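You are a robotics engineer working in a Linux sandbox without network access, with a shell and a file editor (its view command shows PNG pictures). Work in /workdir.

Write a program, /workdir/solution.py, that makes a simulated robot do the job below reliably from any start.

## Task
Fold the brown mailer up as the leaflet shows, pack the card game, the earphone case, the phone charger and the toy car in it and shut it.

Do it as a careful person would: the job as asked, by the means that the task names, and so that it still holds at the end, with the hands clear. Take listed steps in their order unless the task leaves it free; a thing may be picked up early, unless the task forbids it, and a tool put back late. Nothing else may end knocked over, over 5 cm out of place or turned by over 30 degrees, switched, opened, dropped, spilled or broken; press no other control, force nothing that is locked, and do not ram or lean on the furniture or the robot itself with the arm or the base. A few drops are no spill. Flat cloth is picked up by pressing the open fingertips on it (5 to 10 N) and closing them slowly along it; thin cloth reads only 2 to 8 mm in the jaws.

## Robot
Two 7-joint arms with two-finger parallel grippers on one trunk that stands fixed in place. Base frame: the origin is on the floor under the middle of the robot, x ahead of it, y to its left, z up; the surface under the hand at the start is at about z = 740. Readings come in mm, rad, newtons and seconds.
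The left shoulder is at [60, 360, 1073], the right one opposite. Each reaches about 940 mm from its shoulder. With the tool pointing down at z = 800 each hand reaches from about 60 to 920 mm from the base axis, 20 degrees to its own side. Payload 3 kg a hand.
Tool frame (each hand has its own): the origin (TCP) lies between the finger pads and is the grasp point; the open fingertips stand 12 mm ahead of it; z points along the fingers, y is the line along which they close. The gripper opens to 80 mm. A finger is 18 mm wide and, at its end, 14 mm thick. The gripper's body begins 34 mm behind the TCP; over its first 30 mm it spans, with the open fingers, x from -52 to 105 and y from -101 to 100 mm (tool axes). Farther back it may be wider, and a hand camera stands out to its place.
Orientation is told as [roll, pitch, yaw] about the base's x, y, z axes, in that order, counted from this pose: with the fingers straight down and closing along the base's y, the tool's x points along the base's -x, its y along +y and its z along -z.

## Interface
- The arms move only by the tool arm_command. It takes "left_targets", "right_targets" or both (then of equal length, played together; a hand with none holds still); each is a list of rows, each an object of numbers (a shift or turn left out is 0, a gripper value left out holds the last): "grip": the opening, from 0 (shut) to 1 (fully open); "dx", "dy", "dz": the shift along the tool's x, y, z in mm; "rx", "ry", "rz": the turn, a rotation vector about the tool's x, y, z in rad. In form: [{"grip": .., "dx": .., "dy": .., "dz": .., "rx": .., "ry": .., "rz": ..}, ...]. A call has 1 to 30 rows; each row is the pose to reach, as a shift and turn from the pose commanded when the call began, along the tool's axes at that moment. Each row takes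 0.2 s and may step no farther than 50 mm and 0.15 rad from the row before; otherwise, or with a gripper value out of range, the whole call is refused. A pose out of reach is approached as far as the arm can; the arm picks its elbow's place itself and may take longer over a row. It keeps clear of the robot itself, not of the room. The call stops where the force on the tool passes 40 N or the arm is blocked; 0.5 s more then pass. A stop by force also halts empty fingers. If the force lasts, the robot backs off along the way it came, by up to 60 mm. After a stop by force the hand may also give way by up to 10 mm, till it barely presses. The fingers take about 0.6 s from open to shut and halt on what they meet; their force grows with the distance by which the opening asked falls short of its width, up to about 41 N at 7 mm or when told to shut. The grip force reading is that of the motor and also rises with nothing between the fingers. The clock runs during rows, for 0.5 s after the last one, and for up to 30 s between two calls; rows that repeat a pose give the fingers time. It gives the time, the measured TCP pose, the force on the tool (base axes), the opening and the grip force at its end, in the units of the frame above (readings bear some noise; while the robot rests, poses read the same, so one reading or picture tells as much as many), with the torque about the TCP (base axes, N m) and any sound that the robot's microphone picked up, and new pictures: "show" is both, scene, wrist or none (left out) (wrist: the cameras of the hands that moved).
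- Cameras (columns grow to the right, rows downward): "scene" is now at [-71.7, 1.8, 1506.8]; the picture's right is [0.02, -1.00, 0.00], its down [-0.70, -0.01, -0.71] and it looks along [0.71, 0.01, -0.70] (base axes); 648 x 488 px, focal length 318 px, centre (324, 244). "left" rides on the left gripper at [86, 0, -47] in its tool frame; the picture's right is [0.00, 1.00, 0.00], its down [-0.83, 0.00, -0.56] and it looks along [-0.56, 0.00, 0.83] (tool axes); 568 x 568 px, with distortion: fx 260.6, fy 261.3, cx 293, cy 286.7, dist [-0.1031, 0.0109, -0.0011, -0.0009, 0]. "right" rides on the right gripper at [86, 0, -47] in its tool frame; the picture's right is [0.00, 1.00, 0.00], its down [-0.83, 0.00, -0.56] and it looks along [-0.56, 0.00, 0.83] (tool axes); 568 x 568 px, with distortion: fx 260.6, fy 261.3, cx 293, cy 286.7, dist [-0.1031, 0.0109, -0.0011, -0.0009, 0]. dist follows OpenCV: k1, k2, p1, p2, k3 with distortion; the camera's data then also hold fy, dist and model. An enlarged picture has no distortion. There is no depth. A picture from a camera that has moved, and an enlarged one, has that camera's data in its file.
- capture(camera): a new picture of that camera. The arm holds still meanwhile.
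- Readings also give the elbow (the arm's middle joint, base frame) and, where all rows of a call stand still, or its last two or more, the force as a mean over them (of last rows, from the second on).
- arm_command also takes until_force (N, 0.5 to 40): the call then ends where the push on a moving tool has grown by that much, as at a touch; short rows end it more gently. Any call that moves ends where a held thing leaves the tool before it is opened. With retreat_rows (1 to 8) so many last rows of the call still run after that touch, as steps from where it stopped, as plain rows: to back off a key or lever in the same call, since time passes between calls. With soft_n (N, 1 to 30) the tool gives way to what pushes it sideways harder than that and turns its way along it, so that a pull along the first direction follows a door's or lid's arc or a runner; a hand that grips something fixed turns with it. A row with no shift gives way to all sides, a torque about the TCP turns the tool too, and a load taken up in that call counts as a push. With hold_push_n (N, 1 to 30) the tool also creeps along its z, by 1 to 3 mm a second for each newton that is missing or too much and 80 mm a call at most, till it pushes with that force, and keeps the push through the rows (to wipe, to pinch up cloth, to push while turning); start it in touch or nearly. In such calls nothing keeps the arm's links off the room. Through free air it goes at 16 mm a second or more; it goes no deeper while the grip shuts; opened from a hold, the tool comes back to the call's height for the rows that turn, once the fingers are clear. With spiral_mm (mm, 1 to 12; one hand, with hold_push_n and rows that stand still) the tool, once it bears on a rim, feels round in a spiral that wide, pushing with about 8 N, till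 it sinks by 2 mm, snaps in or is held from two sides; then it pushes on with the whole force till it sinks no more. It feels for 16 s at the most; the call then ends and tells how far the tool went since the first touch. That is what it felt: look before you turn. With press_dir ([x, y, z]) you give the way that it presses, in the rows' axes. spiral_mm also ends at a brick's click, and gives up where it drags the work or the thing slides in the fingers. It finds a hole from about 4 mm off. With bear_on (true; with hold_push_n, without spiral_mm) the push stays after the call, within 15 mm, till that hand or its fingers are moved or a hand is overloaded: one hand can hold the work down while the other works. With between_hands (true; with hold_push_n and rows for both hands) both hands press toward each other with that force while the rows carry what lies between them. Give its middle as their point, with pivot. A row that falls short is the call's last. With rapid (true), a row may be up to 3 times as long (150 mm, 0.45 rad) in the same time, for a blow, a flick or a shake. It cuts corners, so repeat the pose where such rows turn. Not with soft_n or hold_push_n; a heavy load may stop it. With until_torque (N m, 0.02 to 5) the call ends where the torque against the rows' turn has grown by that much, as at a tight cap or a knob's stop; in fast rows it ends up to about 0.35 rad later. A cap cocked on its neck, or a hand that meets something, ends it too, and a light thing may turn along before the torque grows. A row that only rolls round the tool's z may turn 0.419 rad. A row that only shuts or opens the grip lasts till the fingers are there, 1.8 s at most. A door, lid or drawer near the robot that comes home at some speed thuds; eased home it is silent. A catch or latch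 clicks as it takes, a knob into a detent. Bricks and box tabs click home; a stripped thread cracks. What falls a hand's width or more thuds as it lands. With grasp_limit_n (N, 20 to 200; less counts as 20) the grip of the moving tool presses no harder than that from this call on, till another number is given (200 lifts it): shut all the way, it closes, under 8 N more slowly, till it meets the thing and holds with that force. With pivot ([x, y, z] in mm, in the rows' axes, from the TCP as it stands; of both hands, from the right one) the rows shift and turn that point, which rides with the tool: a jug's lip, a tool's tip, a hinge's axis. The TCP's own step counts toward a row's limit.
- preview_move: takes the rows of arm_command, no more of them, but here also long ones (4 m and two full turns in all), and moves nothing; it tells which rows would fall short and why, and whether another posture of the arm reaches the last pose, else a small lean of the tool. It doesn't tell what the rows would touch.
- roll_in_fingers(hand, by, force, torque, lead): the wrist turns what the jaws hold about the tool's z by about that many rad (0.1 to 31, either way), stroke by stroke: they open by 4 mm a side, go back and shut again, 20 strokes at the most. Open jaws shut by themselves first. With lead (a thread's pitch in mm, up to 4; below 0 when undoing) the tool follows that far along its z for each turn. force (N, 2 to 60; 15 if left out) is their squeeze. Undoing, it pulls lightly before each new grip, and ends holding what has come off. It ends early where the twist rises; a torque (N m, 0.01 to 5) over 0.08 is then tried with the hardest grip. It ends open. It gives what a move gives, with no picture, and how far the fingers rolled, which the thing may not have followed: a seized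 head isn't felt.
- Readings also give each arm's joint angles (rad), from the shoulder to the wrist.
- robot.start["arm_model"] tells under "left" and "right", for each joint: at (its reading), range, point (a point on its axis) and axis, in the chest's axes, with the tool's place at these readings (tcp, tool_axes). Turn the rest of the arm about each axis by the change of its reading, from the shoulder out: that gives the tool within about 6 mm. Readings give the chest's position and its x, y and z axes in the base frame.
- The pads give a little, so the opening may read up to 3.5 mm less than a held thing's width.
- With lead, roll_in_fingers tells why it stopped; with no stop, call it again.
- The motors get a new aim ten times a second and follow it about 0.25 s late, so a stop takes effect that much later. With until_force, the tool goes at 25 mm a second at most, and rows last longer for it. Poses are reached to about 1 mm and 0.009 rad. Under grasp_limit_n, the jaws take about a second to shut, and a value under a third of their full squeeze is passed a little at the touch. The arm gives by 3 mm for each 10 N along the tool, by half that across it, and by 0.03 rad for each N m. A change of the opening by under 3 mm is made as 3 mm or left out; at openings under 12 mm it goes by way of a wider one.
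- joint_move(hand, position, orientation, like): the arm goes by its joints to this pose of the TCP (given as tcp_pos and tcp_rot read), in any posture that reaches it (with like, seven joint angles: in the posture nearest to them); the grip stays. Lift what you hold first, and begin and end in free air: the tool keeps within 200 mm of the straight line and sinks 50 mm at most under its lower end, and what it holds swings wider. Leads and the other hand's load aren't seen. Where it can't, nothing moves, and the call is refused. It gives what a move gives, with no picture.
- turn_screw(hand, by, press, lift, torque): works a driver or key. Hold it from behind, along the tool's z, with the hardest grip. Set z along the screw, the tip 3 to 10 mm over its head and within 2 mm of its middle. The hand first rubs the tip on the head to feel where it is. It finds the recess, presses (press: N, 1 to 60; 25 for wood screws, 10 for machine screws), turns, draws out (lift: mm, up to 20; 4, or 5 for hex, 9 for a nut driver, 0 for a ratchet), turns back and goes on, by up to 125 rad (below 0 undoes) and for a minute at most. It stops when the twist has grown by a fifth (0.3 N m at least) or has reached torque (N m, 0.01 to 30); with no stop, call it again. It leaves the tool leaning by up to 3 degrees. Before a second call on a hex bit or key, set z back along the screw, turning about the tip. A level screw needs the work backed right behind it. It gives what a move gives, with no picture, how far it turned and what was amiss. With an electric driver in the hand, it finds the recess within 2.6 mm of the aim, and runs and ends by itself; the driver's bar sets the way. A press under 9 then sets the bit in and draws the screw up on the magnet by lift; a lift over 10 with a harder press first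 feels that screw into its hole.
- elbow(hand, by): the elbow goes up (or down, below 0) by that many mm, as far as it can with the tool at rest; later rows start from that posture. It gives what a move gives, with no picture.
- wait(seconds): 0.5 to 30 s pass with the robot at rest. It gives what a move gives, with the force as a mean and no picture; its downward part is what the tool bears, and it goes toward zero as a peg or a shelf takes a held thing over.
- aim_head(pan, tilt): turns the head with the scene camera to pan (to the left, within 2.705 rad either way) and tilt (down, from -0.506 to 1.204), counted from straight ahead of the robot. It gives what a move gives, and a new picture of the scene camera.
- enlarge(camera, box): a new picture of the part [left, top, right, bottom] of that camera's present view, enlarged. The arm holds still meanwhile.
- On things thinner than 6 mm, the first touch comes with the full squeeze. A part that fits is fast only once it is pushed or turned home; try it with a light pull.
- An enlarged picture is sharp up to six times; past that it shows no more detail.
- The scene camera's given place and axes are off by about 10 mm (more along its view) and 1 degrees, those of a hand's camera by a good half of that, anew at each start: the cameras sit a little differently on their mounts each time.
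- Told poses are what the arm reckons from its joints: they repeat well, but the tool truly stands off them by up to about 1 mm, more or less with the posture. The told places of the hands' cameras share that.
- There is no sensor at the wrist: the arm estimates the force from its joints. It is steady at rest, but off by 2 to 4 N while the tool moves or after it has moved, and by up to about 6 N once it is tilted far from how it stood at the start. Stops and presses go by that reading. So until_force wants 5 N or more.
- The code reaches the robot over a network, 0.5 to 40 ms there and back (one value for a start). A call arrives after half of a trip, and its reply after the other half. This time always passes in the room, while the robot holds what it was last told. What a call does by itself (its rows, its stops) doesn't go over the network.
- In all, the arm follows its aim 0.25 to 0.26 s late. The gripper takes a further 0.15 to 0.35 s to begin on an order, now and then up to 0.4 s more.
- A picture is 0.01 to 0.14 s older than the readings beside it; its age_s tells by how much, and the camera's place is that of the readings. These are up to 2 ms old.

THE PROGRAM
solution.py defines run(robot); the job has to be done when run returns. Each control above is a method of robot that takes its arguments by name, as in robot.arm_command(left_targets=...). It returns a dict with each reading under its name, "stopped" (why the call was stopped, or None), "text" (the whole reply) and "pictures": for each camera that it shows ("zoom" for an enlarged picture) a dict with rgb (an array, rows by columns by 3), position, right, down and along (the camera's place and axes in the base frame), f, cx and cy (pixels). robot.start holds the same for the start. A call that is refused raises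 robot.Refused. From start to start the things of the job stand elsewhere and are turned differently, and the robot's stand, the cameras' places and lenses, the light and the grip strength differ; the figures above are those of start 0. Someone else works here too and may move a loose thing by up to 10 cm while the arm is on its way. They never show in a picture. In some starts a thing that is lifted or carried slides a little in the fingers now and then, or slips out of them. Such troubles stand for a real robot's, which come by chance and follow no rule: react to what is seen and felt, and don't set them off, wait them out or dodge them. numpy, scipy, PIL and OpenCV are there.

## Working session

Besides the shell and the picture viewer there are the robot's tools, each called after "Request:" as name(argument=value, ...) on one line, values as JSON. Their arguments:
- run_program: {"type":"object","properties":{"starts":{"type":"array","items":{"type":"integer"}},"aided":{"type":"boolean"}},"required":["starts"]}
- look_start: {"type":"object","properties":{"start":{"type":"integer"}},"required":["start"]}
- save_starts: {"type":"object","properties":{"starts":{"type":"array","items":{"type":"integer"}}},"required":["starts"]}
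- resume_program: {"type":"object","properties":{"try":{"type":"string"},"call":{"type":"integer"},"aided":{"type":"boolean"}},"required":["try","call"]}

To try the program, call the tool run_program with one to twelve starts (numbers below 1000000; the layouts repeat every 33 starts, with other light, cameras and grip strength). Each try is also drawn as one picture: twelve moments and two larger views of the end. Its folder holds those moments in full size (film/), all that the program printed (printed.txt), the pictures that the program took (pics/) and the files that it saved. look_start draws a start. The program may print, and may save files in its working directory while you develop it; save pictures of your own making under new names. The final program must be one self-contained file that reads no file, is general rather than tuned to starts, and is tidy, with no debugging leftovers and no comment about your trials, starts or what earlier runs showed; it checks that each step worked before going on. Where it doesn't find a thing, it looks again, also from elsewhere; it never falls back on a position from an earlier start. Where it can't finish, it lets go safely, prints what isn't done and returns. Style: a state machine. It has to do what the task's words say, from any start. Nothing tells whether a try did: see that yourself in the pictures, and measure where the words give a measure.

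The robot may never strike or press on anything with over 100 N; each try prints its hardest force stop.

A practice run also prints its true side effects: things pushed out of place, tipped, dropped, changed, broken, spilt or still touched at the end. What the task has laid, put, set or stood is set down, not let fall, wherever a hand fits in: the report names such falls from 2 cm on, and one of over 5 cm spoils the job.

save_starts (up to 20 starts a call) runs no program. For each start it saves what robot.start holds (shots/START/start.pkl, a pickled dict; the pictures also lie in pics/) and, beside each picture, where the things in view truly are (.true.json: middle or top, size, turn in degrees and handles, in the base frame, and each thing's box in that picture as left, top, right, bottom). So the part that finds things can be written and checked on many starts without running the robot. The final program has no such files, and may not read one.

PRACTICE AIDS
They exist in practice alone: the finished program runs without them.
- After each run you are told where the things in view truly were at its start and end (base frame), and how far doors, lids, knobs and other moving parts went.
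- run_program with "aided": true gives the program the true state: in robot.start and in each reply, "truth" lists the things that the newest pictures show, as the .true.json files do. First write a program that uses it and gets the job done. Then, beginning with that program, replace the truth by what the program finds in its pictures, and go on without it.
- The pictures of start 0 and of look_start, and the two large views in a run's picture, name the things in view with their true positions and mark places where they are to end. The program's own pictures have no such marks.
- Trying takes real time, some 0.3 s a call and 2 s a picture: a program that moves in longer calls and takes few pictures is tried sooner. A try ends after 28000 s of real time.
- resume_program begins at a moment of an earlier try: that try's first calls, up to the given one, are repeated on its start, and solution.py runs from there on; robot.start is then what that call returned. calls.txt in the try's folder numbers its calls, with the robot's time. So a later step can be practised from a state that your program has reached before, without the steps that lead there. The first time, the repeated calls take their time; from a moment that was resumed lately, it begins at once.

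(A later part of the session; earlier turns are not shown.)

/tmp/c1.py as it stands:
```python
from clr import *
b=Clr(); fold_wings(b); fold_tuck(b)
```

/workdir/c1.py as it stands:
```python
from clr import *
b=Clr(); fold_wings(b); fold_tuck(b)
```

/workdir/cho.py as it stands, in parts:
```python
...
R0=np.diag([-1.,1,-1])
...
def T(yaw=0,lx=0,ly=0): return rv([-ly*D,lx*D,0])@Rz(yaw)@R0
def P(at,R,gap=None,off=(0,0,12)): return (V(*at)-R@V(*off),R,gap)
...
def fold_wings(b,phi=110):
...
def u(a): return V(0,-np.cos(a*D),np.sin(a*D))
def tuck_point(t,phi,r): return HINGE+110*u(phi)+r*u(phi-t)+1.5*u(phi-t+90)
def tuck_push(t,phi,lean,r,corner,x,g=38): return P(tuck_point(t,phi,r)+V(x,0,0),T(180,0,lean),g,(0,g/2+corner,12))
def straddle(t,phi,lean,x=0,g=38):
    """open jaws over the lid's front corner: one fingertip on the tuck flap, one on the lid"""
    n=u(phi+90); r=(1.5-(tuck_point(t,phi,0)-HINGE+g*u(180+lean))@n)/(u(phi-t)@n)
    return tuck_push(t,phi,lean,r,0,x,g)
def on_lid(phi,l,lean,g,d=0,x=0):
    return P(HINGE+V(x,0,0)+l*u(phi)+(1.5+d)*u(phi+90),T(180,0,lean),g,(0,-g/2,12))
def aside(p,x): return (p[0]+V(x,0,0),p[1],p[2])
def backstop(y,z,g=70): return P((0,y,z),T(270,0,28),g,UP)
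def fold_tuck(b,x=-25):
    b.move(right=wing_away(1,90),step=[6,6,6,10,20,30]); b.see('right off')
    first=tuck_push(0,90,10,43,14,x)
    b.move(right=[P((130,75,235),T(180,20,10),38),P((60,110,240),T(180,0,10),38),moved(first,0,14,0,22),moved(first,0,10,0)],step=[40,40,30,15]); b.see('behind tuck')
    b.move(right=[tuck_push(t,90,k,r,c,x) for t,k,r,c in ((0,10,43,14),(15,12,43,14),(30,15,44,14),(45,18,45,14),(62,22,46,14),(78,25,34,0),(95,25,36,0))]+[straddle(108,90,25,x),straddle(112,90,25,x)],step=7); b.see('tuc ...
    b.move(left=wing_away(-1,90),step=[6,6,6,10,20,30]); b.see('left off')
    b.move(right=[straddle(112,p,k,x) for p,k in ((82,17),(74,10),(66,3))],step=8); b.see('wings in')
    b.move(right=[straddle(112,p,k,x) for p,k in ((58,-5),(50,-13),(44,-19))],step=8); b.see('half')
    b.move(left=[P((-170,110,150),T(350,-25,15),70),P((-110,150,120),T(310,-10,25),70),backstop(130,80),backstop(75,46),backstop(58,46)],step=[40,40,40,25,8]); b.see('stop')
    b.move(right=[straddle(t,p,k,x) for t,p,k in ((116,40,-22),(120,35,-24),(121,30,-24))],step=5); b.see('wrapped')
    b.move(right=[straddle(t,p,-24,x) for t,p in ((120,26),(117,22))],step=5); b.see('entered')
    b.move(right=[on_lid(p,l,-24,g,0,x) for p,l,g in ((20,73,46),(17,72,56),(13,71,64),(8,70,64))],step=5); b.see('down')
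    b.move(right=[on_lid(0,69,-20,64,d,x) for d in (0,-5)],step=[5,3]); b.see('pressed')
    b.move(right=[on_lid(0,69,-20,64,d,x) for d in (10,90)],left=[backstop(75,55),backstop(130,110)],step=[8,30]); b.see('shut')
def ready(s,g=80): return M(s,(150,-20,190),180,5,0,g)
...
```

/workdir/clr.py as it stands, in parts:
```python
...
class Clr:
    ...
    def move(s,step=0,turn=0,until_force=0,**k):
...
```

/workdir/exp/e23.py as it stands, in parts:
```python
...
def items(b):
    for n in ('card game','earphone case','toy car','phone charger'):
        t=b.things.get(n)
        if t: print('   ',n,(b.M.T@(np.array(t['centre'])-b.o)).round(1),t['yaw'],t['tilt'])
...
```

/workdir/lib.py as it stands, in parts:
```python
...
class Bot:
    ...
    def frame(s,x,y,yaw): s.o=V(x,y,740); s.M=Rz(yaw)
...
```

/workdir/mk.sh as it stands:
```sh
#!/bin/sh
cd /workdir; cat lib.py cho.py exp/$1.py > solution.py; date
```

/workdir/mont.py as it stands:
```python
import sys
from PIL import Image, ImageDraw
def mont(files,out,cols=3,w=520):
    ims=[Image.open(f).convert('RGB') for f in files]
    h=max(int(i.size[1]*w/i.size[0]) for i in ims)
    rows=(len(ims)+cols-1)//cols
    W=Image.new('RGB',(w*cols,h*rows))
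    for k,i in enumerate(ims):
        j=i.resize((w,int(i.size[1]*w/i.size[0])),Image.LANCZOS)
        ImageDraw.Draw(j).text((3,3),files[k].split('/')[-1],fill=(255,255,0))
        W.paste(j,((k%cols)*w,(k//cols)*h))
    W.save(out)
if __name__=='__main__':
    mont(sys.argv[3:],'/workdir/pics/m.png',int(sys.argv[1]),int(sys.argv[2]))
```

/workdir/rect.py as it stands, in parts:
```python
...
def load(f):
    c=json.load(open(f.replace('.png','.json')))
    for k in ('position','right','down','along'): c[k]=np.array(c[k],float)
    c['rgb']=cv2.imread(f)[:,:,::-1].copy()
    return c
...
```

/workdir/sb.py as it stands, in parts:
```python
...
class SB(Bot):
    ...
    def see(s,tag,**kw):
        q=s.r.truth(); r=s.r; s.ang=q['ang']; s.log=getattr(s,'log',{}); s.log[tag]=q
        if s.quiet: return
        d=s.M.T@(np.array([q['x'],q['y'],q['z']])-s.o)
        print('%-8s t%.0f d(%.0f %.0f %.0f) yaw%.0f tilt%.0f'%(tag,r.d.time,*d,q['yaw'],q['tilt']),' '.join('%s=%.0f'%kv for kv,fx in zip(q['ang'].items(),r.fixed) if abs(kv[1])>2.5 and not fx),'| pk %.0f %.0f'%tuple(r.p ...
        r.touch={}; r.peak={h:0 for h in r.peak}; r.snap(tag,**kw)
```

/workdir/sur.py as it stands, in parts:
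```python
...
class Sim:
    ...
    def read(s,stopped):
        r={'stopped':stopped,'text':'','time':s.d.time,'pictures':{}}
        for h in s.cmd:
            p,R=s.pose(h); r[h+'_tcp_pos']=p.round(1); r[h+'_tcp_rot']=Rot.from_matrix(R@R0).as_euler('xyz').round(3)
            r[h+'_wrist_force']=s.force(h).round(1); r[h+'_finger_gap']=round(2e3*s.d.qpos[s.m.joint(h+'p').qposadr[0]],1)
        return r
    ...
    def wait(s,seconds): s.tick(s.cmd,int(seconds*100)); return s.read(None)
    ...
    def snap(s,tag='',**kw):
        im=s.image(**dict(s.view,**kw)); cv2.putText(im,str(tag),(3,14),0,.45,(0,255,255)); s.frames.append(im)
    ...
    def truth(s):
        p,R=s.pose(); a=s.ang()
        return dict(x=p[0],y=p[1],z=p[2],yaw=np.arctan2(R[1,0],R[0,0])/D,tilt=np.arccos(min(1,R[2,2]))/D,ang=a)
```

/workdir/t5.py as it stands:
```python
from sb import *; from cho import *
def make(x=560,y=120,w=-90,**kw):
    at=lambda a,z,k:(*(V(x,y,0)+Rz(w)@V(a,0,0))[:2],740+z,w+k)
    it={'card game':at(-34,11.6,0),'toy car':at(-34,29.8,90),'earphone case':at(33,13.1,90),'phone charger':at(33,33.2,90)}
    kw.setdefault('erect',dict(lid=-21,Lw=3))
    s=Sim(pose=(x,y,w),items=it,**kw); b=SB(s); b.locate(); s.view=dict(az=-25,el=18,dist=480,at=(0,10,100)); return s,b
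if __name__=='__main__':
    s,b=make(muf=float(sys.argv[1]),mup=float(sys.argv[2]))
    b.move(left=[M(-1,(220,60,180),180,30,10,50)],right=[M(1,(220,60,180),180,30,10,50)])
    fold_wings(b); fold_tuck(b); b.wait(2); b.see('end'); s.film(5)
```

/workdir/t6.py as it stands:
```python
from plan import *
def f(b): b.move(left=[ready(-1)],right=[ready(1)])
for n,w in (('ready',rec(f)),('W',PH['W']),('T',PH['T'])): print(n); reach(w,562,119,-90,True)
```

```bash
cd /workdir && python - <<'E'
s=open('cho.py').read()
s=s.replace("T(180,0,lean),g,(0,g/2+corner,12))","astride(lean),g,(9,g/2+corner,12))").replace("T(180,0,lean),g,(0,-g/2,12))","astride(lean),g,(9,-g/2,12))")
s=s.replace("def tuck_point(","def astride(lean,out=24): return T(0,0,lean)@R0@T(180,out,0)\ndef tuck_point(")
s=s.replace("def fold_tuck(b,x=-25):","def fold_tuck(b,x=0):")
s=s.replace("P((130,75,235),T(180,20,10),38),P((60,110,240),T(180,0,10),38)","P((140,80,215),astride(5,40),38),P((80,105,235),astride(5),38)")
s=s.replace("first=tuck_push(0,90,10,43,14,x)","first=tuck_push(0,90,5,43,14,x)")
s=s.replace("((0,10,43,14),(15,12,43,14),(30,15,44,14),(45,18,45,14),(62,22,46,14),(78,25,34,0),(95,25,36,0))]+[straddle(108,90,25,x),straddle(112,90,25,x)]","((0,5,43,14),(15,7,43,14),(30,9,44,14),(45,11,45,14),(60,13,46,14),(76,15,47,14),(95,17,37,0))]+[straddle(108,90,18,x),straddle(112,90,18,x)]")
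s=s.replace("((82,17),(74,10),(66,3))","((82,13),(74,7),(66,1))").replace("((58,-5),(50,-13),(44,-19))","((58,-6),(50,-13),(44,-19))")
open('cho.py','w').write(s)
E
(python t5.py 0.15 0.3 > o1.txt &  python t5.py 1.0 1.0 > o2.txt; wait; tail -n 12 o1.txt o2.txt); python c1.py | tail -n 12; python t6.py
```

```text
==> o1.txt <==
behind tuck t33 d(0 -4 1) yaw-90 tilt0 Lw=180 Rw=102 | pk 9 0
tuck over t38 d(0 -4 1) yaw-90 tilt0 tuck=110 Lw=180 Rw=102 | pk 11 7
left off t40 d(0 -4 1) yaw-90 tilt0 tuck=111 Lw=104 Rw=102 | pk 9 6
wings in t42 d(0 -4 1) yaw-90 tilt0 lid=21 tuck=114 Lw=104 Rw=102 | pk 0 5
half     t44 d(0 -3 1) yaw-90 tilt0 lid=45 tuck=113 Lw=104 Rw=101 | pk 0 5
stop     t48 d(0 -2 1) yaw-90 tilt0 lid=45 tuck=112 Lw=104 Rw=101 | pk 0 4
wrapped  t50 d(0 -0 2) yaw-90 tilt0 lid=60 tuck=115 Lw=104 Rw=101 | pk 2 9
entered  t51 d(0 0 1) yaw-90 tilt0 lid=67 tuck=113 Lw=104 Rw=101 | pk 2 9
down     t54 d(0 -1 1) yaw-90 tilt0 lid=80 tuck=98 Lw=104 Rw=101 | pk 1 5
pressed  t55 d(0 -1 1) yaw-90 tilt0 lid=92 tuck=88 Lw=104 Rw=101 | pk 0 4
shut     t57 d(0 -1 1) yaw-90 tilt0 lid=92 tuck=88 Lw=104 Rw=101 | pk 0 5
end      t59 d(0 -1 1) yaw-90 tilt0 lid=92 tuck=88 Lw=104 Rw=101 | pk 0 0

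==> o2.txt <==
behind tuck t33 d(-5 -2 1) yaw-90 tilt0 Lw=180 Rw=101 | pk 6 0
tuck over t38 d(-5 -2 1) yaw-90 tilt0 tuck=110 Lw=180 Rw=101 | pk 9 8
left off t40 d(-5 -2 1) yaw-90 tilt0 tuck=110 Lw=104 Rw=101 | pk 7 7
wings in t42 d(-5 -2 1) yaw-90 tilt0 lid=24 tuck=111 Lw=104 Rw=101 | pk 0 6
half     t44 d(-5 4 1) yaw-90 tilt0 lid=48 tuck=103 Lw=104 Rw=101 | pk 0 6
stop     t48 d(-5 3 1) yaw-90 tilt0 lid=47 tuck=105 Lw=104 Rw=101 | pk 0 4
wrapped  t50 d(-5 3 1) yaw-90 tilt0 lid=59 tuck=113 Lw=104 Rw=101 | pk 7 8
entered  t51 d(-5 3 1) yaw-90 tilt0 lid=67 tuck=108 Lw=104 Rw=101 | pk 7 10
down     t54 d(-5 -1 1) yaw-90 tilt0 lid=80 tuck=98 Lw=104 Rw=101 | pk 6 5
pressed  t55 d(-5 -1 1) yaw-90 tilt0 lid=92 tuck=88 Lw=104 Rw=101 | pk 0 4
shut     t57 d(-5 -1 1) yaw-90 tilt0 lid=92 tuck=88 Lw=104 Rw=101 | pk 0 5
end      t59 d(-5 -1 1) yaw-90 tilt0 lid=92 tuck=88 Lw=104 Rw=101 | pk 0 0
right off  111 tipp/padm 0
behind tuck   77 box/tipp 3
tuck over   46 tipp/tipm 8
left off    45 tipp/tipm 0
wings in   120  0
half       120  0
stop        31 box/palm 4
wrapped     24 box/palm 2
entered     23 box/palm 0
down        25 box/palm 0
pressed     15 box/palm 1
shut        20 box/palm 0
ready
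left [1.3]
right [1.4]
W
left [1.1 1.2 1.3 1.3 1.3 1.1 1.1 1.1]
right [1.  0.9 1.1 1.2 1.2 1.1 1.  0.9]
T
left [1.1 1.1 1.3 1.1 0.6 0.3 0.7]
right [0.9 1.  1.2 1.2 0.9 0.7 0.8 0.8 1.1 0.9 0.8]
```

```bash
cd /workdir && cat > exp/e25.py <<'E'
def _snap(s,*hs):
    for h in hs:
        r=s.r.capture(camera=h); s.truth(r,tag='cam '+h)
Bot.snap=_snap
def main(b,robot):
    b.frame(563,119,-90); b.joints=1
    fold_wings(b,110)
    fold_tuck(b)
    b.move(left=[ready(-1)],right=[ready(1)]); b.snap('left','right'); b.wait(3); b.see('end')
E
./mk.sh e25
```

```text
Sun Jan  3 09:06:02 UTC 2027
```

Request:
resume_program(try="034_start3", call=180, aided=true)

```text
start 3: the program ran to its end; ended at 341 s after 49 calls; force stops 0; side effects: none; picture: runs/036_start3/film.png
truly, at the start (base frame, mm): brown mailer middle [608.0, 56.0, 741.0], turned 3.0 degrees; card game middle [704.0, -373.0, 753.0], turned -151.0 degrees; brown mailer inside top [608.0, 60.0, 743.0], turned 3.0 degrees; earphone case middle [769.0, -326.0, 755.0], turned -60.0 degrees; phone charger middle [717.0, -245.0, 755.0], turned -66.0 degrees; toy car middle [646.0, -288.0, 754.0], turned -50.0 degrees; brown mailer back wall middle [603.0, 142.0, 741.0], turned to -0.0 degrees (shut 90.0, open 0.0); brown mailer lid middle [598.0, 225.0, 741.0], turned to -0.0 degrees (shut 90.0, open 0.0); brown mailer left back ear middle [488.0, 133.0, 741.0], turned to 0.0 degrees (shut 90.0, open 0.0); brown mailer right back ear middle [718.0, 147.0, 741.0], turned to 0.0 degrees (shut 90.0, open 0.0); brown mailer left outer wall middle [486.0, 49.0, 741.0], turned to -0.0 degrees (shut 90.0, open 0.0); brown mailer right outer wall middle [730.0, 64.0, 741.0], turned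 to -0.0 degrees (shut 90.0, open 0.0); brown mailer front wall middle [613.0, -29.0, 741.0], turned to 0.0 degrees (shut 90.0, open 0.0); brown mailer left lid wing middle [495.0, 220.0, 741.0], turned to 0.0 degrees (shut 90.0, open 0.0); brown mailer right lid wing middle [701.0, 233.0, 741.0], turned to 0.0 degrees (shut 90.0, open 0.0); brown mailer left wall top middle [453.0, 47.0, 741.0], turned to -0.0 degrees (shut 90.0, open 0.0)
truly, at the end (base frame, mm): brown mailer middle [562.0, 127.0, 741.0], turned -90.0 degrees; brown mailer left wall top middle [562.0, 218.0, 800.0], turned to 81.5 degrees (shut 90.0, open 0.0); brown mailer right wall top middle [562.0, 37.0, 800.0], turned to 81.9 degrees (shut 90.0, open 0.0); brown mailer left lid wing middle [562.0, 204.0, 776.0], turned to 103.2 degrees (shut 90.0, open 0.0); brown mailer left outer wall middle [562.0, 221.0, 771.0], turned to 89.6 degrees (shut 90.0, open 0.0); brown mailer left inner wall middle [562.0, 214.0, 772.0], turned to 97.8 degrees (shut 90.0, open 0.0); brown mailer right outer wall middle [562.0, 34.0, 771.0], turned to 89.6 degrees (shut 90.0, open 0.0); brown mailer right lid wing middle [562.0, 49.0, 776.0], turned to 100.6 degrees (shut 90.0, open 0.0); brown mailer right inner wall middle [562.0, 41.0, 772.0], turned to 97.3 degrees (shut 90.0, open 0.0); brown mailer right front ear middle [530.0, 37.0, 769.0], turned to 89.5 degrees (shut 90.0, open 0.0); brown mailer lid middle [562.0, 127.0, 797.0], turned to 91.3 degrees (shut 90.0, open 0.0); brown mailer front wall middle [505.0, 127.0, 770.0], turned to 89.3 degrees (shut 90.0, open 0.0); brown mailer tuck flap middle [508.0, 127.0, 769.0], turned to 88.2 degrees (shut 90.0, open 0.0); brown mailer back wall middle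 [618.0, 127.0, 771.0], turned to 91.1 degrees (shut 90.0, open 0.0); lost property tray middle [733.0, -292.0, 748.0], turned -145.0 degrees; toy boat middle [750.0, 600.0, 757.0], turned -20.0 degrees
truly, parts that move: brown mailer back wall turns from 90 (shut) to 0 (open) degrees: -0 at the start, -0 to 91.3 on the way, 91.1 at the end; brown mailer lid turns from 90 (shut) to 0 (open) degrees: -0 at the start, -20.2 to 91.3 on the way, 91.3 at the end; brown mailer left back ear turns from 90 (shut) to 0 (open) degrees: 0 at the start, 0 to 89.5 on the way, 89.5 at the end; brown mailer right back ear turns from 90 (shut) to 0 (open) degrees: 0 at the start, 0 to 89.5 on the way, 89.5 at the end; brown mailer left outer wall turns from 90 (shut) to 0 (open) degrees: -0 at the start, -0 to 89.6 on the way, 89.6 at the end; brown mailer right outer wall turns from 90 (shut) to 0 (open) degrees: -0 at the start, -0 to 89.6 on the way, 89.6 at the end; brown mailer front wall turns from 90 (shut) to 0 (open) degrees: 0 at the start, 0 to 89.8 on the way, 89.3 at the end; brown mailer left lid wing turns from 90 (shut) to 0 (open) degrees: 0 at the start, 0 to 172 on the way, 103.2 at the end
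08 RFe=90 Lw=103 Rw=101
stop t=325 l[-1. 68. 41.] F[0. 4. 3.] g70 r[ -8. -21. 115.] F[ 0. -3.  2.] g38
     l q[ 0.4  0.9 -0.1  1.4  0.2  1.3 -2.9] el[ 333.  245. 1209.] r q[ 0.7  0.6  0.1  2.   0.4  0.  -1.3] el[ 234. -195. 1294.]
  TRUTH  ([566.0, 129.0, 741.0], -90.0, 0) Rt=82 Ri=97 F=90 B=91 lid=46 tuck=108 LBe=90 RBe=90 Lw=103 Rw=101
wrapped t=327 l[-1. 68. 41.] F[-0.  5.  2.] g70 r[ -8. -26.  94.] F[-0. -6.  5.] g38
     l q[ 0.4  0.9 -0.1  1.4  0.2  1.3 -2.9] el[ 334.  245. 1209.] r q[ 0.8  0.6  0.1  2.1  0.4 -0.1 -1.2] el[ 236. -179. 1281.]
  TRUTH  ([566.0, 129.0, 741.0], -90.0, 0) Rt=82 Ri=97 F=90 B=91 lid=59 tuck=114 LBe=90 RBe=90 Lw=103 Rw=101
entered t=328 l[-1. 68. 41.] F[-0.  4.  2.] g70 r[ -8. -29.  85.] F[-1. -5.  4.] g39
     l q[ 0.4  0.9 -0.1  1.4  0.2  1.3 -2.9] el[ 334.  245. 1209.] r q[ 0.8  0.6  0.1  2.1  0.4 -0.2 -1.2] el[ 239. -178. 1277.]
  TRUTH  ([566.0, 129.0, 741.0], -90.0, 0) Rt=82 Ri=97 F=90 B=91 lid=66 tuck=110 RFe=90 RBe=90 Lw=103 Rw=101
down t=331 l[-1. 67. 41.] F[-0.  1.  2.] g70 r[ -7. -43.  61.] F[-1. -2.  2.] g64
     l q[ 0.4  0.9 -0.1  1.4  0.2  1.3 -2.9] el[ 333.  245. 1209.] r q[ 0.8  0.7  0.1  2.1  0.4 -0.2 -1.2] el[ 246. -172. 1265.]
  TRUTH  ([562.0, 127.0, 741.0], -90.0, 0) Rt=82 Ri=97 F=90 B=91 lid=80 tuck=98 RFe=90 RBe=90 Lw=103 Rw=101
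pressed t=332 l[-1. 67. 41.] F[-0.  1.  2.] g70 r[ -7. -43.  51.] F[ 1. -2.  5.] g64
     l q[ 0.4  0.9 -0.1  1.4  0.2  1.3 -2.9] el[ 334.  245. 1209.] r q[ 0.7  0.7  0.2  2.1  0.4 -0.2 -1.2] el[ 256. -178. 1261.]
  TRUTH  ([562.0, 127.0, 741.0], -90.0, 0) Rt=82 Ri=97 F=89 B=91 lid=91 tuck=88 RFe=90 RBe=90 Lw=103 Rw=101
shut t=334 l[ -1. 139. 105.] F[0. 1. 0.] g70 r[ -8. -44. 144.] F[-1. -1. -0.] g64
     l q[ 0.4  1.1 -0.1  0.9  0.2  1.7 -2.9] el[ 361.  256. 1147.] r q[ 0.8  0.5  0.1  2.1  0.4  0.  -1.2] el[ 207. -199. 1317.]
  TRUTH  ([562.0, 127.0, 741.0], -90.0, 0) Lt=82 Rt=82 Ri=97 F=89 B=91 lid=91 tuck=88 RFe=90 Lw=103 Rw=101
  TRUTH cam left ([562.0, 127.0, 741.0], -90.0, 0) Lo=90 Lt=82 Li=98 Ro=90 Rt=82 Ri=97 LFe=90 RFe=90 Lw=103 Rw=101
  TRUTH cam right ([562.0, 127.0, 741.0], -90.0, 0) Lo=90 Lt=82 Li=98 Ro=90 Rt=82 Ri=97 lid=91 RFe=90 Lw=103 Rw=101
end t=341 l[-150.  -20.  189.] F[-0.  0.  0.] g80 r[151. -20. 190.] F[ 1. -1.  1.] g80
     l q[ 0.6  0.  -0.4  2.4  0.2  0.7 -1.5] el[ 148.  342. 1387.] r q[ 0.8  0.3 -0.2  2.1  0.2  0.7 -1.1] el[ 184. -261. 1359.]
  TRUTH  ([562.0, 127.0, 741.0], -90.0, 0) Lo=90 Lt=82 Li=98 Ro=90 Rt=82 Ri=97 lid=91 RFe=90 Lw=103 Rw=101
```

```bash
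cd /workdir; cp cho.py cho_v5.py; grep -v '^     l q' runs/036_start3/printed.txt | cut -c1-200 | head -50; python mont.py 2 568 runs/036_start3/pics/*_left.png runs/036_start3/pics/*_right.png
```

```text
at wings t=277 l[-113.   81.  125.] F[-1.  0.  2.] g50 r[113.  80. 125.] F[-0. -1.  1.] g50
  TRUTH  ([563.0, 119.0, 741.0], -90.0, 0) Lt=81 Ro=90 Rt=82 Ri=97 lid=-20 tuck=-0 LBe=90 RBe=90 Lw=4 Rw=-0
prebent t=280 l[-101.   57.  134.] F[-3.  0.  0.] g6 r[101.  57. 134.] F[ 2. -1.  1.] g6
  TRUTH  ([564.0, 118.0, 742.0], -89.0, 0) Lt=81 Ro=90 Rt=82 Ri=97 lid=-16 tuck=-0 LBe=90 RBe=90 Lw=47 Rw=49
behind t=285 l[-144.   62.  128.] F[-0.  0.  2.] g0 r[145.  62. 128.] F[ 0. -0.  0.] g0
  TRUTH  ([563.0, 119.0, 741.0], -89.0, 0) Lo=90 Lt=81 Li=98 Ro=90 Rt=82 Ri=97 LBe=90 RBe=90 Lw=20 Rw=22
bent t=288 l[-92.  28. 136.] F[-3. -0.  2.] g0 r[ 93.  28. 136.] F[ 2. -0. -0.] g0
  TRUTH  ([562.0, 118.0, 741.0], -89.0, 0) Lt=81 Li=98 Ro=90 Rt=82 Ri=97 lid=-14 LBe=90 RBe=90 Lw=89 Rw=88
edge t=292 l[-130.   78.  118.] F[-1.  2.  2.] g54 r[131.  78. 118.] F[-0. -1. -0.] g54
  TRUTH  ([562.0, 118.0, 741.0], -89.0, 0) Lo=90 Lt=81 Li=98 Ro=90 Rt=82 Ri=97 LBe=90 RBe=90 Lw=43 Rw=43
square t=294 l[-87.  62. 122.] F[-3.  1.  2.] g54 r[ 88.  62. 122.] F[ 3. -0. -0.] g54
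  TRUTH  ([562.0, 118.0, 741.0], -89.0, 0) Lt=81 Li=98 Ro=90 Rt=82 Ri=97 lid=-16 LBe=90 RBe=90 Lw=91 Rw=90
vee t=297 l[-59.  70. 120.] F[-4.  2.  4.] g12 r[ 59.  68. 120.] F[ 1. -3.  4.] g11
  TRUTH  ([559.0, 132.0, 742.0], -91.0, 0) Lt=82 Rt=82 Ri=97 B=90 lid=-18 tuck=1 LBe=90 RBe=90 Lw=168 Rw=151
clamped t=302 l[-59.  55. 122.] F[-4.  0.  7.] g8 r[ 60.  55. 123.] F[ 2. -2.  7.] g4
  TRUTH  ([560.0, 131.0, 742.0], -91.0, 0) Lt=82 Rt=82 Ri=97 B=90 lid=-3 tuck=-1 LBe=90 RBe=90 Lw=172 Rw=172
right off t=305 l[-58.  55. 122.] F[-2. -1.  7.] g8 r[146.  44. 138.] F[-0. -0. -0.] g51
  TRUTH  ([561.0, 129.0, 741.0], -90.0, 0) Lo=90 Lt=82 Li=98 Rt=82 B=90 lid=-2 tuck=-1 LBe=90 Lw=172 Rw=101
behind tuck t=308 l[-58.  55. 122.] F[-1. -1.  7.] g7 r[ -8. 101. 213.] F[-1. -1. -0.] g38
  TRUTH  ([562.0, 128.0, 741.0], -89.0, 0) Lo=90 Lt=82 Li=98 B=90 lid=-2 tuck=-1 LFe=90 LBe=90 Lw=172 Rw=101
tuck over t=312 l[-57.  55. 121.] F[-0. -1.  7.] g8 r[ -7.  43. 158.] F[1. 1. 7.] g38
  TRUTH  ([565.0, 129.0, 741.0], -90.0, 0) Lo=90 Lt=82 Li=98 B=90 lid=1 tuck=107 LFe=90 LBe=90 Lw=172 Rw=101
left off t=316 l[-146.   44.  138.] F[-1. -0.  2.] g48 r[ -7.  42. 156.] F[ 1. -3.  5.] g38
  TRUTH  ([565.0, 129.0, 741.0], -90.0, 0) Lo=90 Lt=82 Li=98 Rt=82 B=90 lid=2 tuck=108 LBe=90 Lw=103 Rw=101
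wings in t=319 l[-146.   44.  138.] F[-1. -1.  3.] g48 r[ -8.   5. 140.] F[-0. -2.  3.] g38
  TRUTH  ([565.0, 128.0, 741.0], -90.0, 0) Lo=90 Lt=82 Li=98 Rt=82 B=91 lid=25 tuck=109 LBe=90 Lw=103 Rw=101
half t=320 l[-146.   44.  138.] F[-1. -1.  2.] g48 r[ -8. -21. 115.] F[-0. -2.  2.] g38
  TRUTH  ([566.0, 128.0, 741.0], -90.0, 0) Lt=82 Rt=82 Ri=97 F=90 B=91 lid=45 tuck=108 RFe=90 Lw=103 Rw=101
stop t=325 l[-1. 68. 41.] F[0. 4. 3.] g70 r[ -8. -21. 115.] F[ 0. -3.  2.] g38
  TRUTH  ([566.0, 129.0, 741.0], -90.0, 0) Rt=82 Ri=97 F=90 B=91 lid=46 tuck=108 LBe=90 RBe=90 Lw=103 Rw=101
wrapped t=327 l[-1. 68. 41.] F[-0.  5.  2.] g70 r[ -8. -26.  94.] F[-0. -6.  5.] g38
  TRUTH  ([566.0, 129.0, 741.0], -90.0, 0) Rt=82 Ri=97 F=90 B=91 lid=59 tuck=114 LBe=90 RBe=90 Lw=103 Rw=101
entered t=328 l[-1. 68. 41.] F[-0.  4.  2.] g70 r[ -8. -29.  85.] F[-1. -5.  4.] g39
  TRUTH  ([566.0, 129.0, 741.0], -90.0, 0) Rt=82 Ri=97 F=90 B=91 lid=66 tuck=110 RFe=90 RBe=90 Lw=103 Rw=101
down t=331 l[-1. 67. 41.] F[-0.  1.  2.] g70 r[ -7. -43.  61.] F[-1. -2.  2.] g64
  TRUTH  ([562.0, 127.0, 741.0], -90.0, 0) Rt=82 Ri=97 F=90 B=91 lid=80 tuck=98 RFe=90 RBe=90 Lw=103 Rw=101
pressed t=332 l[-1. 67. 41.] F[-0.  1.  2.] g70 r[ -7. -43.  51.] F[ 1. -2.  5.] g64
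  TRUTH  ([562.0, 127.0, 741.0], -90.0, 0) Rt=82 Ri=97 F=89 B=91 lid=91 tuck=88 RFe=90 RBe=90 Lw=103 Rw=101
shut t=334 l[ -1. 139. 105.] F[0. 1. 0.] g70 r[ -8. -44. 144.] F[-1. -1. -0.] g64
  TRUTH  ([562.0, 127.0, 741.0], -90.0, 0) Lt=82 Rt=82 Ri=97 F=89 B=91 lid=91 tuck=88 RFe=90 Lw=103 Rw=101
  TRUTH cam left ([562.0, 127.0, 741.0], -90.0, 0) Lo=90 Lt=82 Li=98 Ro=90 Rt=82 Ri=97 LFe=90 RFe=90 Lw=103 Rw=101
  TRUTH cam right ([562.0, 127.0, 741.0], -90.0, 0) Lo=90 Lt=82 Li=98 Ro=90 Rt=82 Ri=97 lid=91 RFe=90 Lw=103 Rw=101
end t=341 l[-150.  -20.  189.] F[-0.  0.  0.] g80 r[151. -20. 190.] F[ 1. -1.  1.] g80
  TRUTH  ([562.0, 127.0, 741.0], -90.0, 0) Lo=90 Lt=82 Li=98 Ro=90 Rt=82 Ri=97 lid=91 RFe=90 Lw=103 Rw=101
```

View /workdir/pics/m.png

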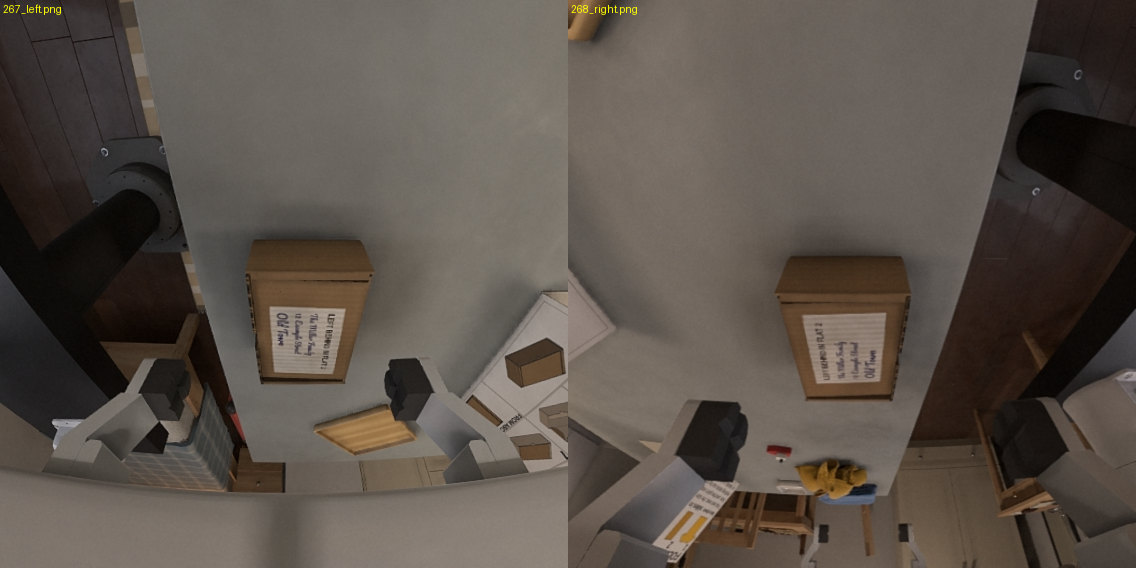

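```bash
cd /workdir && cat exp/e14.py; ls exp runs; grep -l "def drag" exp/*.py runs/*/solution.py; cat runs/02[12]_start*/printed.txt | cut -c1-220 | head -60
```

```text
def drag(b,x,y,w,step=14):
    x0,y0,w0=b.pose['centre'][0],b.pose['centre'][1],b.pose['yaw']
    a=(90-(w0+w)/2)*D; u=V(np.cos(a),np.sin(a),0)*125+0
    if abs(np.sin(a))>.9: u=u*.85
    def at(f,z):
        o=V(x0+(x-x0)*f,y0+(y-y0)*f,740+z); M=Rz(w0+(w-w0)*f); out={}
        for h,s in (('left',1),('right',-1)):
            R=T(0,0,20*s); out[h]=(o+M@(s*u+V(20,25,0))-R@V(0,14*s,12),R,0)
        return out
    def go(l,**kw): b.run({h:[p[h] for p in l] for h in HANDS},**kw)
    go([at(0,50),at(0,9)],say=False,step=48)
    go([at(0,.5)],step=5,say=False)
    go([at(f,.5) for f in np.linspace(0,1,5)[1:]],step=step)
    go([at(1,30)],step=20,say=False)
    b.look('drag',size=260,reframe=True)
def run(robot):
    b=Bot(robot); b.truth(robot.start,say=False); b.frame(*b.pose['centre'][:2],3.3)
    for k in range(3):
        drag(b,451,150,0)
        if abs(b.pose['centre'][0]-451)<5 and abs(b.pose['yaw'])<3: break
    P,H='right','left'; x=-57; off=(9,0,12)
    def c(th,press=0):
        t=th*D; lam=min(30,180-th); R=T(270,0,-lam); e=14
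        if th<=60: y,z=-56.5-58*np.cos(t)-1.5*np.sin(t)+e*.5,1.5+58*np.sin(t)-1.5*np.cos(t)-e*.866
        else: r=44+(th-60)/20; y,z=-56.5-r*np.cos(t)-1.5*np.sin(t),1.5+r*np.sin(t)-1.5*np.cos(t)+max(0,th-120)/20
        return b.W((x,y,z-press),R,off)
    R=T(270,0,-30); Rh=T(270,0,20)
    b.run({H:[b.W((30,40,40),Rh)+(70,),b.W((30,40,14),Rh)],P:[b.W((x,-125,50),R,off),b.W((x,-122,10),R,off)]},say=False)
    b.run({H:[b.W((30,40,-1),Rh)],P:[b.W((x,-119,-15),R,off)]},step=7)
    b.go(P,b.W((x,-108,-15),R,off),*[c(a) for a in range(0,121,10)],step=12)
    b.look(120)
    b.go(H,b.W((30,44,25),Rh),b.W((30,160,70),Rh),step=25)
    for w in (0,5,15):
        b.go(P,*[c(a) for a in (130,140,150,160,168,174,180)],c(180,5),step=8)
        if w: b.wait(w)
        b.look(180)
        b.go(P,*[c(a) for a in (175,160,140,120,100,80)],say=False)
        b.look('rel',reframe=True)
        b.go(P,*[c(a) for a in (95,110,120)],say=False)
exp:
e1.py
e10.py
e11.py
e12.py
e13.py
e14.py
e15.py
e16.py
e17.py
e18.py
e19.py
e2.py
e20.py
e21.py
e22.py
e23.py
e24.py
e25.py
e3.py
e4.py
e5.py
e6.py
e7.py
e8.py
e9.py

runs:
002_start0
003_start0
004_start1
005_start1
006_start1
007_start1
008_start1
009_start1
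010_start1
011_start1
012_start1
013_start3
014_start3
015_start3
016_start3
017_start3
018_start3
019_start3
020_start3
021_start3
022_start3
023_start3
024_start3
025_start3
026_start3
027_start3
028_start3
029_start3
030_start3
031_start3
032_start3
033_start3
034_start3
035_start3
036_start3
exp/e13.py
exp/e14.py
runs/023_start3/solution.py
runs/024_start3/solution.py
pos light slow t=3 l tip[0.1 0.3 2.9] F[0.7 0.4 3.6] g79.9
 t=6 l tip[ 0.2 -0.2  2.8] F[-0.1 -0.6  3.8] g79.9
  => pos light slow (0, 40) 0 got 2.0 14.0 1.0
pos light fast t=8 l tip[ 0.3 -0.3  2.8] F[0.1 0.5 2. ] g79.9
 t=10 l tip[0.  0.  2.8] F[0.7 2.  9. ] g79.9
  => pos light fast (-40, 0) 0 got -14.0 -1.0 -1.0
pos light rot t=12 l tip[0.3 0.6 2.8] F[ 0.1 -0.4  4.1] g79.9
 t=15 l tip[-0.1  0.3  2.8] F[-0.2  1.5  3.9] g79.9
  => pos light rot (0, 0) 25 got -3.0 0.0 0.0
pos firm t=18 l tip[ 0.2 -0.4  2.7] F[-6.1  1.5 14.6] g79.7
 t=21 l tip[ 1.1 -3.6  2.8] F[-1.3 -4.  11.9] g79.9
  => pos firm (0, 40) 0 got 3.0 23.0 0.0
pos firm rot t=24 l tip[ 0.7 -0.1  2.9] F[-2.4  2.8 16. ] g79.9
 t=27 l tip[ 2.  -1.4  2.9] F[ 3.2  1.5 12.3] g79.9
  => pos firm rot (0, 0) 25 got -2.0 -2.0 3.0
push 18 t=30 l tip[ 0.6 -0.5  2.7] F[-0.4  1.6  5. ] g79.9
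 t=32 l tip[ 1.  -5.5  2.8] F[-4.4 -6.2 19.9] g79.9
  => push 18 (0, 40) 0 got 2.0 22.0 0.0
push 3 t=34 l tip[-0.8  5.4  2.8] F[-7.   6.2 23.3] g79.9
 t=36 l tip[-1.8  5.6  3.1] F[0.1 0.5 1.6] g79.9
  => push 3 (0, -40) 0 got 0.0 -11.0 0.0
lean t=40 l tip[  0.9 -48.6  24.7] F[-1.3  0.4  7.4] g79.7
 t=42 l tip[  1.4 -49.8  25.1] F[ 2.6 -1.5  4.4] g79.4
  => lean (0, 40) 0 got 2.0 37.0 -1.0
  => side tr y (0, 40) 0 got 1.0 20.0 1.0 [-1.5  2.1  8.7] 2.645793938011138 [ 0.6 -3.6  7.4] [ 0.9 -1.3  2.6]
  => side tr x (-40, 0) 0 got -23.0 -1.0 -1.0 [-0.8  0.1  5. ] 2.7545305148220223 [4.7 0.7 8. ] [1.4 0.  3.1]
  => side rot base (0, 0) 25 got -1.0 -1.0 1.0 [-1.3  1.4  5.5] 2.8457939380111834 [ 1.1 -0.5  6.9] [ 1.5 -0.2  2.8]
   OFF left 54.9 0.36
   TXT ['left hand out of reach, approached as far as the arm can: row 2 (row 2: the arm is stretched; short by 3.0 mm and 0.017 rad)']
  => side rot top (0, 0) -25 got -1.0 0.0 -2.0 [-1.9 -0.1  5.6] 2.6457939380111384 [1.6 1.2 4.4] [143.1  55.1   2.6]
   OFF left 52.4 0.335
   TXT ['left hand out of reach, approached as far as the arm can: row 1 (row 1: the arm is stretched; short by 16.0 mm and 0.105 rad)']
  => corner -y (0, -40) 0 got -10.0 -39.0 -1.0 [-2.6 -0.   7. ] 2.285121250229963 [ 0.1  4.3 10. ] [-0.1  1.3  2.3]
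  => corner x (40, 0) 0 got 38.0 -1.0 2.0 [-0.7  0.6  6.5] 2.485121250229895 [-1.9  1.1  8. ] [-1.6  0.2  2.3]
  => corner y fast (0, 80) 0 got 1.0 73.0 -1.0 [-0.8  0.4  7.5] 2.1913074991067556 [ 1.6 -2.5  6. ] [-0.1 -1.6  2.1]
```

```bash
cd /workdir && cat top.py rect.py mont.py; cat runs/036_start3/pics/267_left.json runs/036_start3/pics/268_right.json; python - <<'E'
import pickle
s=pickle.load(open('/workdir/shots/3/start.pkl','rb'))
print(s.keys()); print(s['text'][:1500])
print({k:(v if k!='rgb' else v.shape) for k,v in s['pictures']['left'].items()})
E
```

```text
import numpy as np,cv2,json
from rect import *
W=np.zeros((4*300,5*360,3),np.uint8); k=.3
for s in range(20):
    c=load(f'shots/{s}/pics/000_scene.png')
    im=np.ascontiguousarray(rect(c,(0,0),-90,(-700,480),(250,1230),k,741))
    P=lambda x,y:(int((700-y)*k),int((1230-x)*k))
    for x in range(400,1200,200): cv2.line(im,P(x,700),P(x,660),(255,255,0))
    cv2.line(im,P(250,0),P(300,0),(255,255,0))
    cv2.circle(im,P(60,-360),int(790*k),(0,255,255),1); cv2.circle(im,P(60,360),int(790*k),(255,0,255),1)
    cv2.putText(im,str(s),(2,12),0,.5,(255,255,0))
    W[(s//5)*300:(s//5)*300+im.shape[0],(s%5)*360:(s%5)*360+im.shape[1]]=im
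    th={}
    for cam in ('left','right','scene'):
        for t in json.load(open(f'shots/{s}/pics/000_{cam}.true.json'))['things']: th[t['name']]=t
    print(s,[(n[:10],th[n]['centre'][:2],th[n].get('yaw')) for n in th if not n.startswith('brown mailer ') and n not in('card game','earphone case','phone charger','toy car')], np.mean([th[n]['centre'][:2] for n in ('card game','earphone case','phone charger','toy car') if n in th],0).round())
cv2.imwrite('pics/m.png',W[:,:,::-1])
import json,numpy as np,cv2
def load(f):
    c=json.load(open(f.replace('.png','.json')))
    for k in ('position','right','down','along'): c[k]=np.array(c[k],float)
    c['rgb']=cv2.imread(f)[:,:,::-1].copy()
    return c
def project(c,P):
    d=np.asarray(P,float)-c['position']; z=d@c['along']; x=d@c['right']/z; y=d@c['down']/z
    if c.get('dist') is not None:
        k1,k2,p1,p2,k3=c['dist']; r2=x*x+y*y; k=1+k1*r2+k2*r2*r2+k3*r2**3
        x,y=x*k+2*p1*x*y+p2*(r2+2*x*x), y*k+p1*(r2+2*y*y)+2*p2*x*y
    return np.stack([c['cx']+c['f']*x,c['cy']+c.get('fy',c['f'])*y],-1)
def rect(c,o,yaw,xr,yr,s,z):
    xs=np.arange(xr[0],xr[1],1/s); ys=np.arange(yr[1],yr[0],-1/s)
    X,Y=np.meshgrid(xs,ys); a=np.radians(yaw)
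    P=np.stack([o[0]+X*np.cos(a)-Y*np.sin(a),o[1]+X*np.sin(a)+Y*np.cos(a),np.full_like(X,z)],-1)
    uv=(project(c,P)-0.5).astype(np.float32)
    return cv2.remap(c['rgb'],uv[...,0],uv[...,1],cv2.INTER_CUBIC)
if __name__=='__main__':
    out=None
    for n in (2,3,4,5,6):
        c=load(f'runs/003_start0/pics/00{n}_zoom.png')
        im=rect(c,(711,263),32,(-240,240),(-140,300),3,742)
        if out is None: out=im
        else:
            m=cv2.erode((im.sum(2)>0).astype(np.uint8),np.ones((9,9)))>0; out[m]=im[m]
    for x in range(-240,240,20):
        cv2.line(out,((x+240)*3,0),((x+240)*3,10),(255,255,0)); cv2.putText(out,str(x),((x+240)*3-10,22),0,.35,(255,255,0))
    for y in range(-140,300,20):
        cv2.line(out,(0,(300-y)*3),(10,(300-y)*3),(255,255,0)); cv2.putText(out,str(y),(12,(300-y)*3+4),0,.35,(255,255,0))
    cv2.imwrite('pics/m.png',out[:,:,::-1])
import sys
from PIL import Image, ImageDraw
def mont(files,out,cols=3,w=520):
    ims=[Image.open(f).convert('RGB') for f in files]
    h=max(int(i.size[1]*w/i.size[0]) for i in ims)
    rows=(len(ims)+cols-1)//cols
    W=Image.new('RGB',(w*cols,h*rows))
    for k,i in enumerate(ims):
        j=i.resize((w,int(i.size[1]*w/i.size[0])),Image.LANCZOS)
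        ImageDraw.Draw(j).text((3,3),files[k].split('/')[-1],fill=(255,255,0))
        W.paste(j,((k%cols)*w,(k//cols)*h))
    W.save(out)
if __name__=='__main__':
    mont(sys.argv[3:],'/workdir/pics/m.png',int(sys.argv[1]),int(sys.argv[2]))
{"position": [541.3, 358.8, 980.9], "right": [0.9999, 0.0111, 0.0039], "down": [0.0062, -0.7738, 0.6334], "along": [0.01, -0.6334, -0.7738], "f": 260.6, "cx": 293.0, "cy": 286.7, "fy": 261.3, "dist": [-0.1031, 0.0109, -0.0011, -0.0009, 0], "model": "radial", "age_s": 0.104}{"position": [543.9, -124.2, 982.1], "right": [-1.0, 0.0005, 0.0008], "down": [0.001, 0.7775, 0.629], "along": [-0.0004, 0.629, -0.7775], "f": 260.6, "cx": 293.0, "cy": 286.7, "fy": 261.3, "dist": [-0.1031, 0.0109, -0.0011, -0.0009, 0], "model": "radial", "age_s": 0.11}dict_keys(['stopped', 'text', 'time', 'left_tcp_pos', 'left_tcp_rot', 'left_wrist_force', 'left_torque', 'left_finger_gap', 'left_grasp_force', 'left_joint angles', 'left_elbow', 'right_tcp_pos', 'right_tcp_rot', 'right_wrist_force', 'right_torque', 'right_finger_gap', 'right_grasp_force', 'right_joint angles', 'right_elbow', 'chest position', 'chest axes', 'head pan, tilt', 'pictures', 'arm_model'])
time: 0.0
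left_tcp_pos: [603.3, 115.3, 1058.2]
left_tcp_rot: [0.0, 0.0, 0.0]
left_wrist_force: [0.0, 0.0, 0.0]
left_torque: [0.0, 0.0, 0.0]
left_finger_gap: 79.9
left_grasp_force: 0.1
left_joint angles: [0.342, 0.155, 0.084, 1.904, -0.014, 1.082, 0.435]
left_elbow: [180.1, 310.0, 1373.1]
right_tcp_pos: [514.5, -393.1, 1035.2]
right_tcp_rot: [0.0, 0.0, 0.0]
right_wrist_force: [0.0, 0.0, 0.0]
right_torque: [0.0, 0.0, 0.0]
right_finger_gap: 79.9
right_grasp_force: 0.0
right_joint angles: [-0.073, -0.232, 0.0, 2.426, 0.0, 0.948, -0.073]
right_elbow: [68.0, -360.9, 1400.1]
chest position: [0.1, 0.0, 1073.0]
chest axes: [[1.0, 0.0, 0.0], [0.0, 1.0, 0.0], [0.0, 0.0, 1.0]]
head pan, tilt: [-0.087, 0.846]
{'position': array([ 517.9,  114.8, 1105. ]), 'right': array([-1.3e-03,  1.0e+00, -2.0e-04]), 'down': array([0.8272, 0.0013, 0.562 ]), 'along': array([ 5.620e-01,  5.000e-04, -8.272e-01]), 'f': 260.6, 'cx': 293.0, 'cy': 286.7, 'fy': 261.3, 'dist': array([-0.1031,  0.0109, -0.0011, -0.0009,  0.    ]), 'model': 'radial', 'age_s': 0.104, 'rgb': (568, 568, 3)}
```

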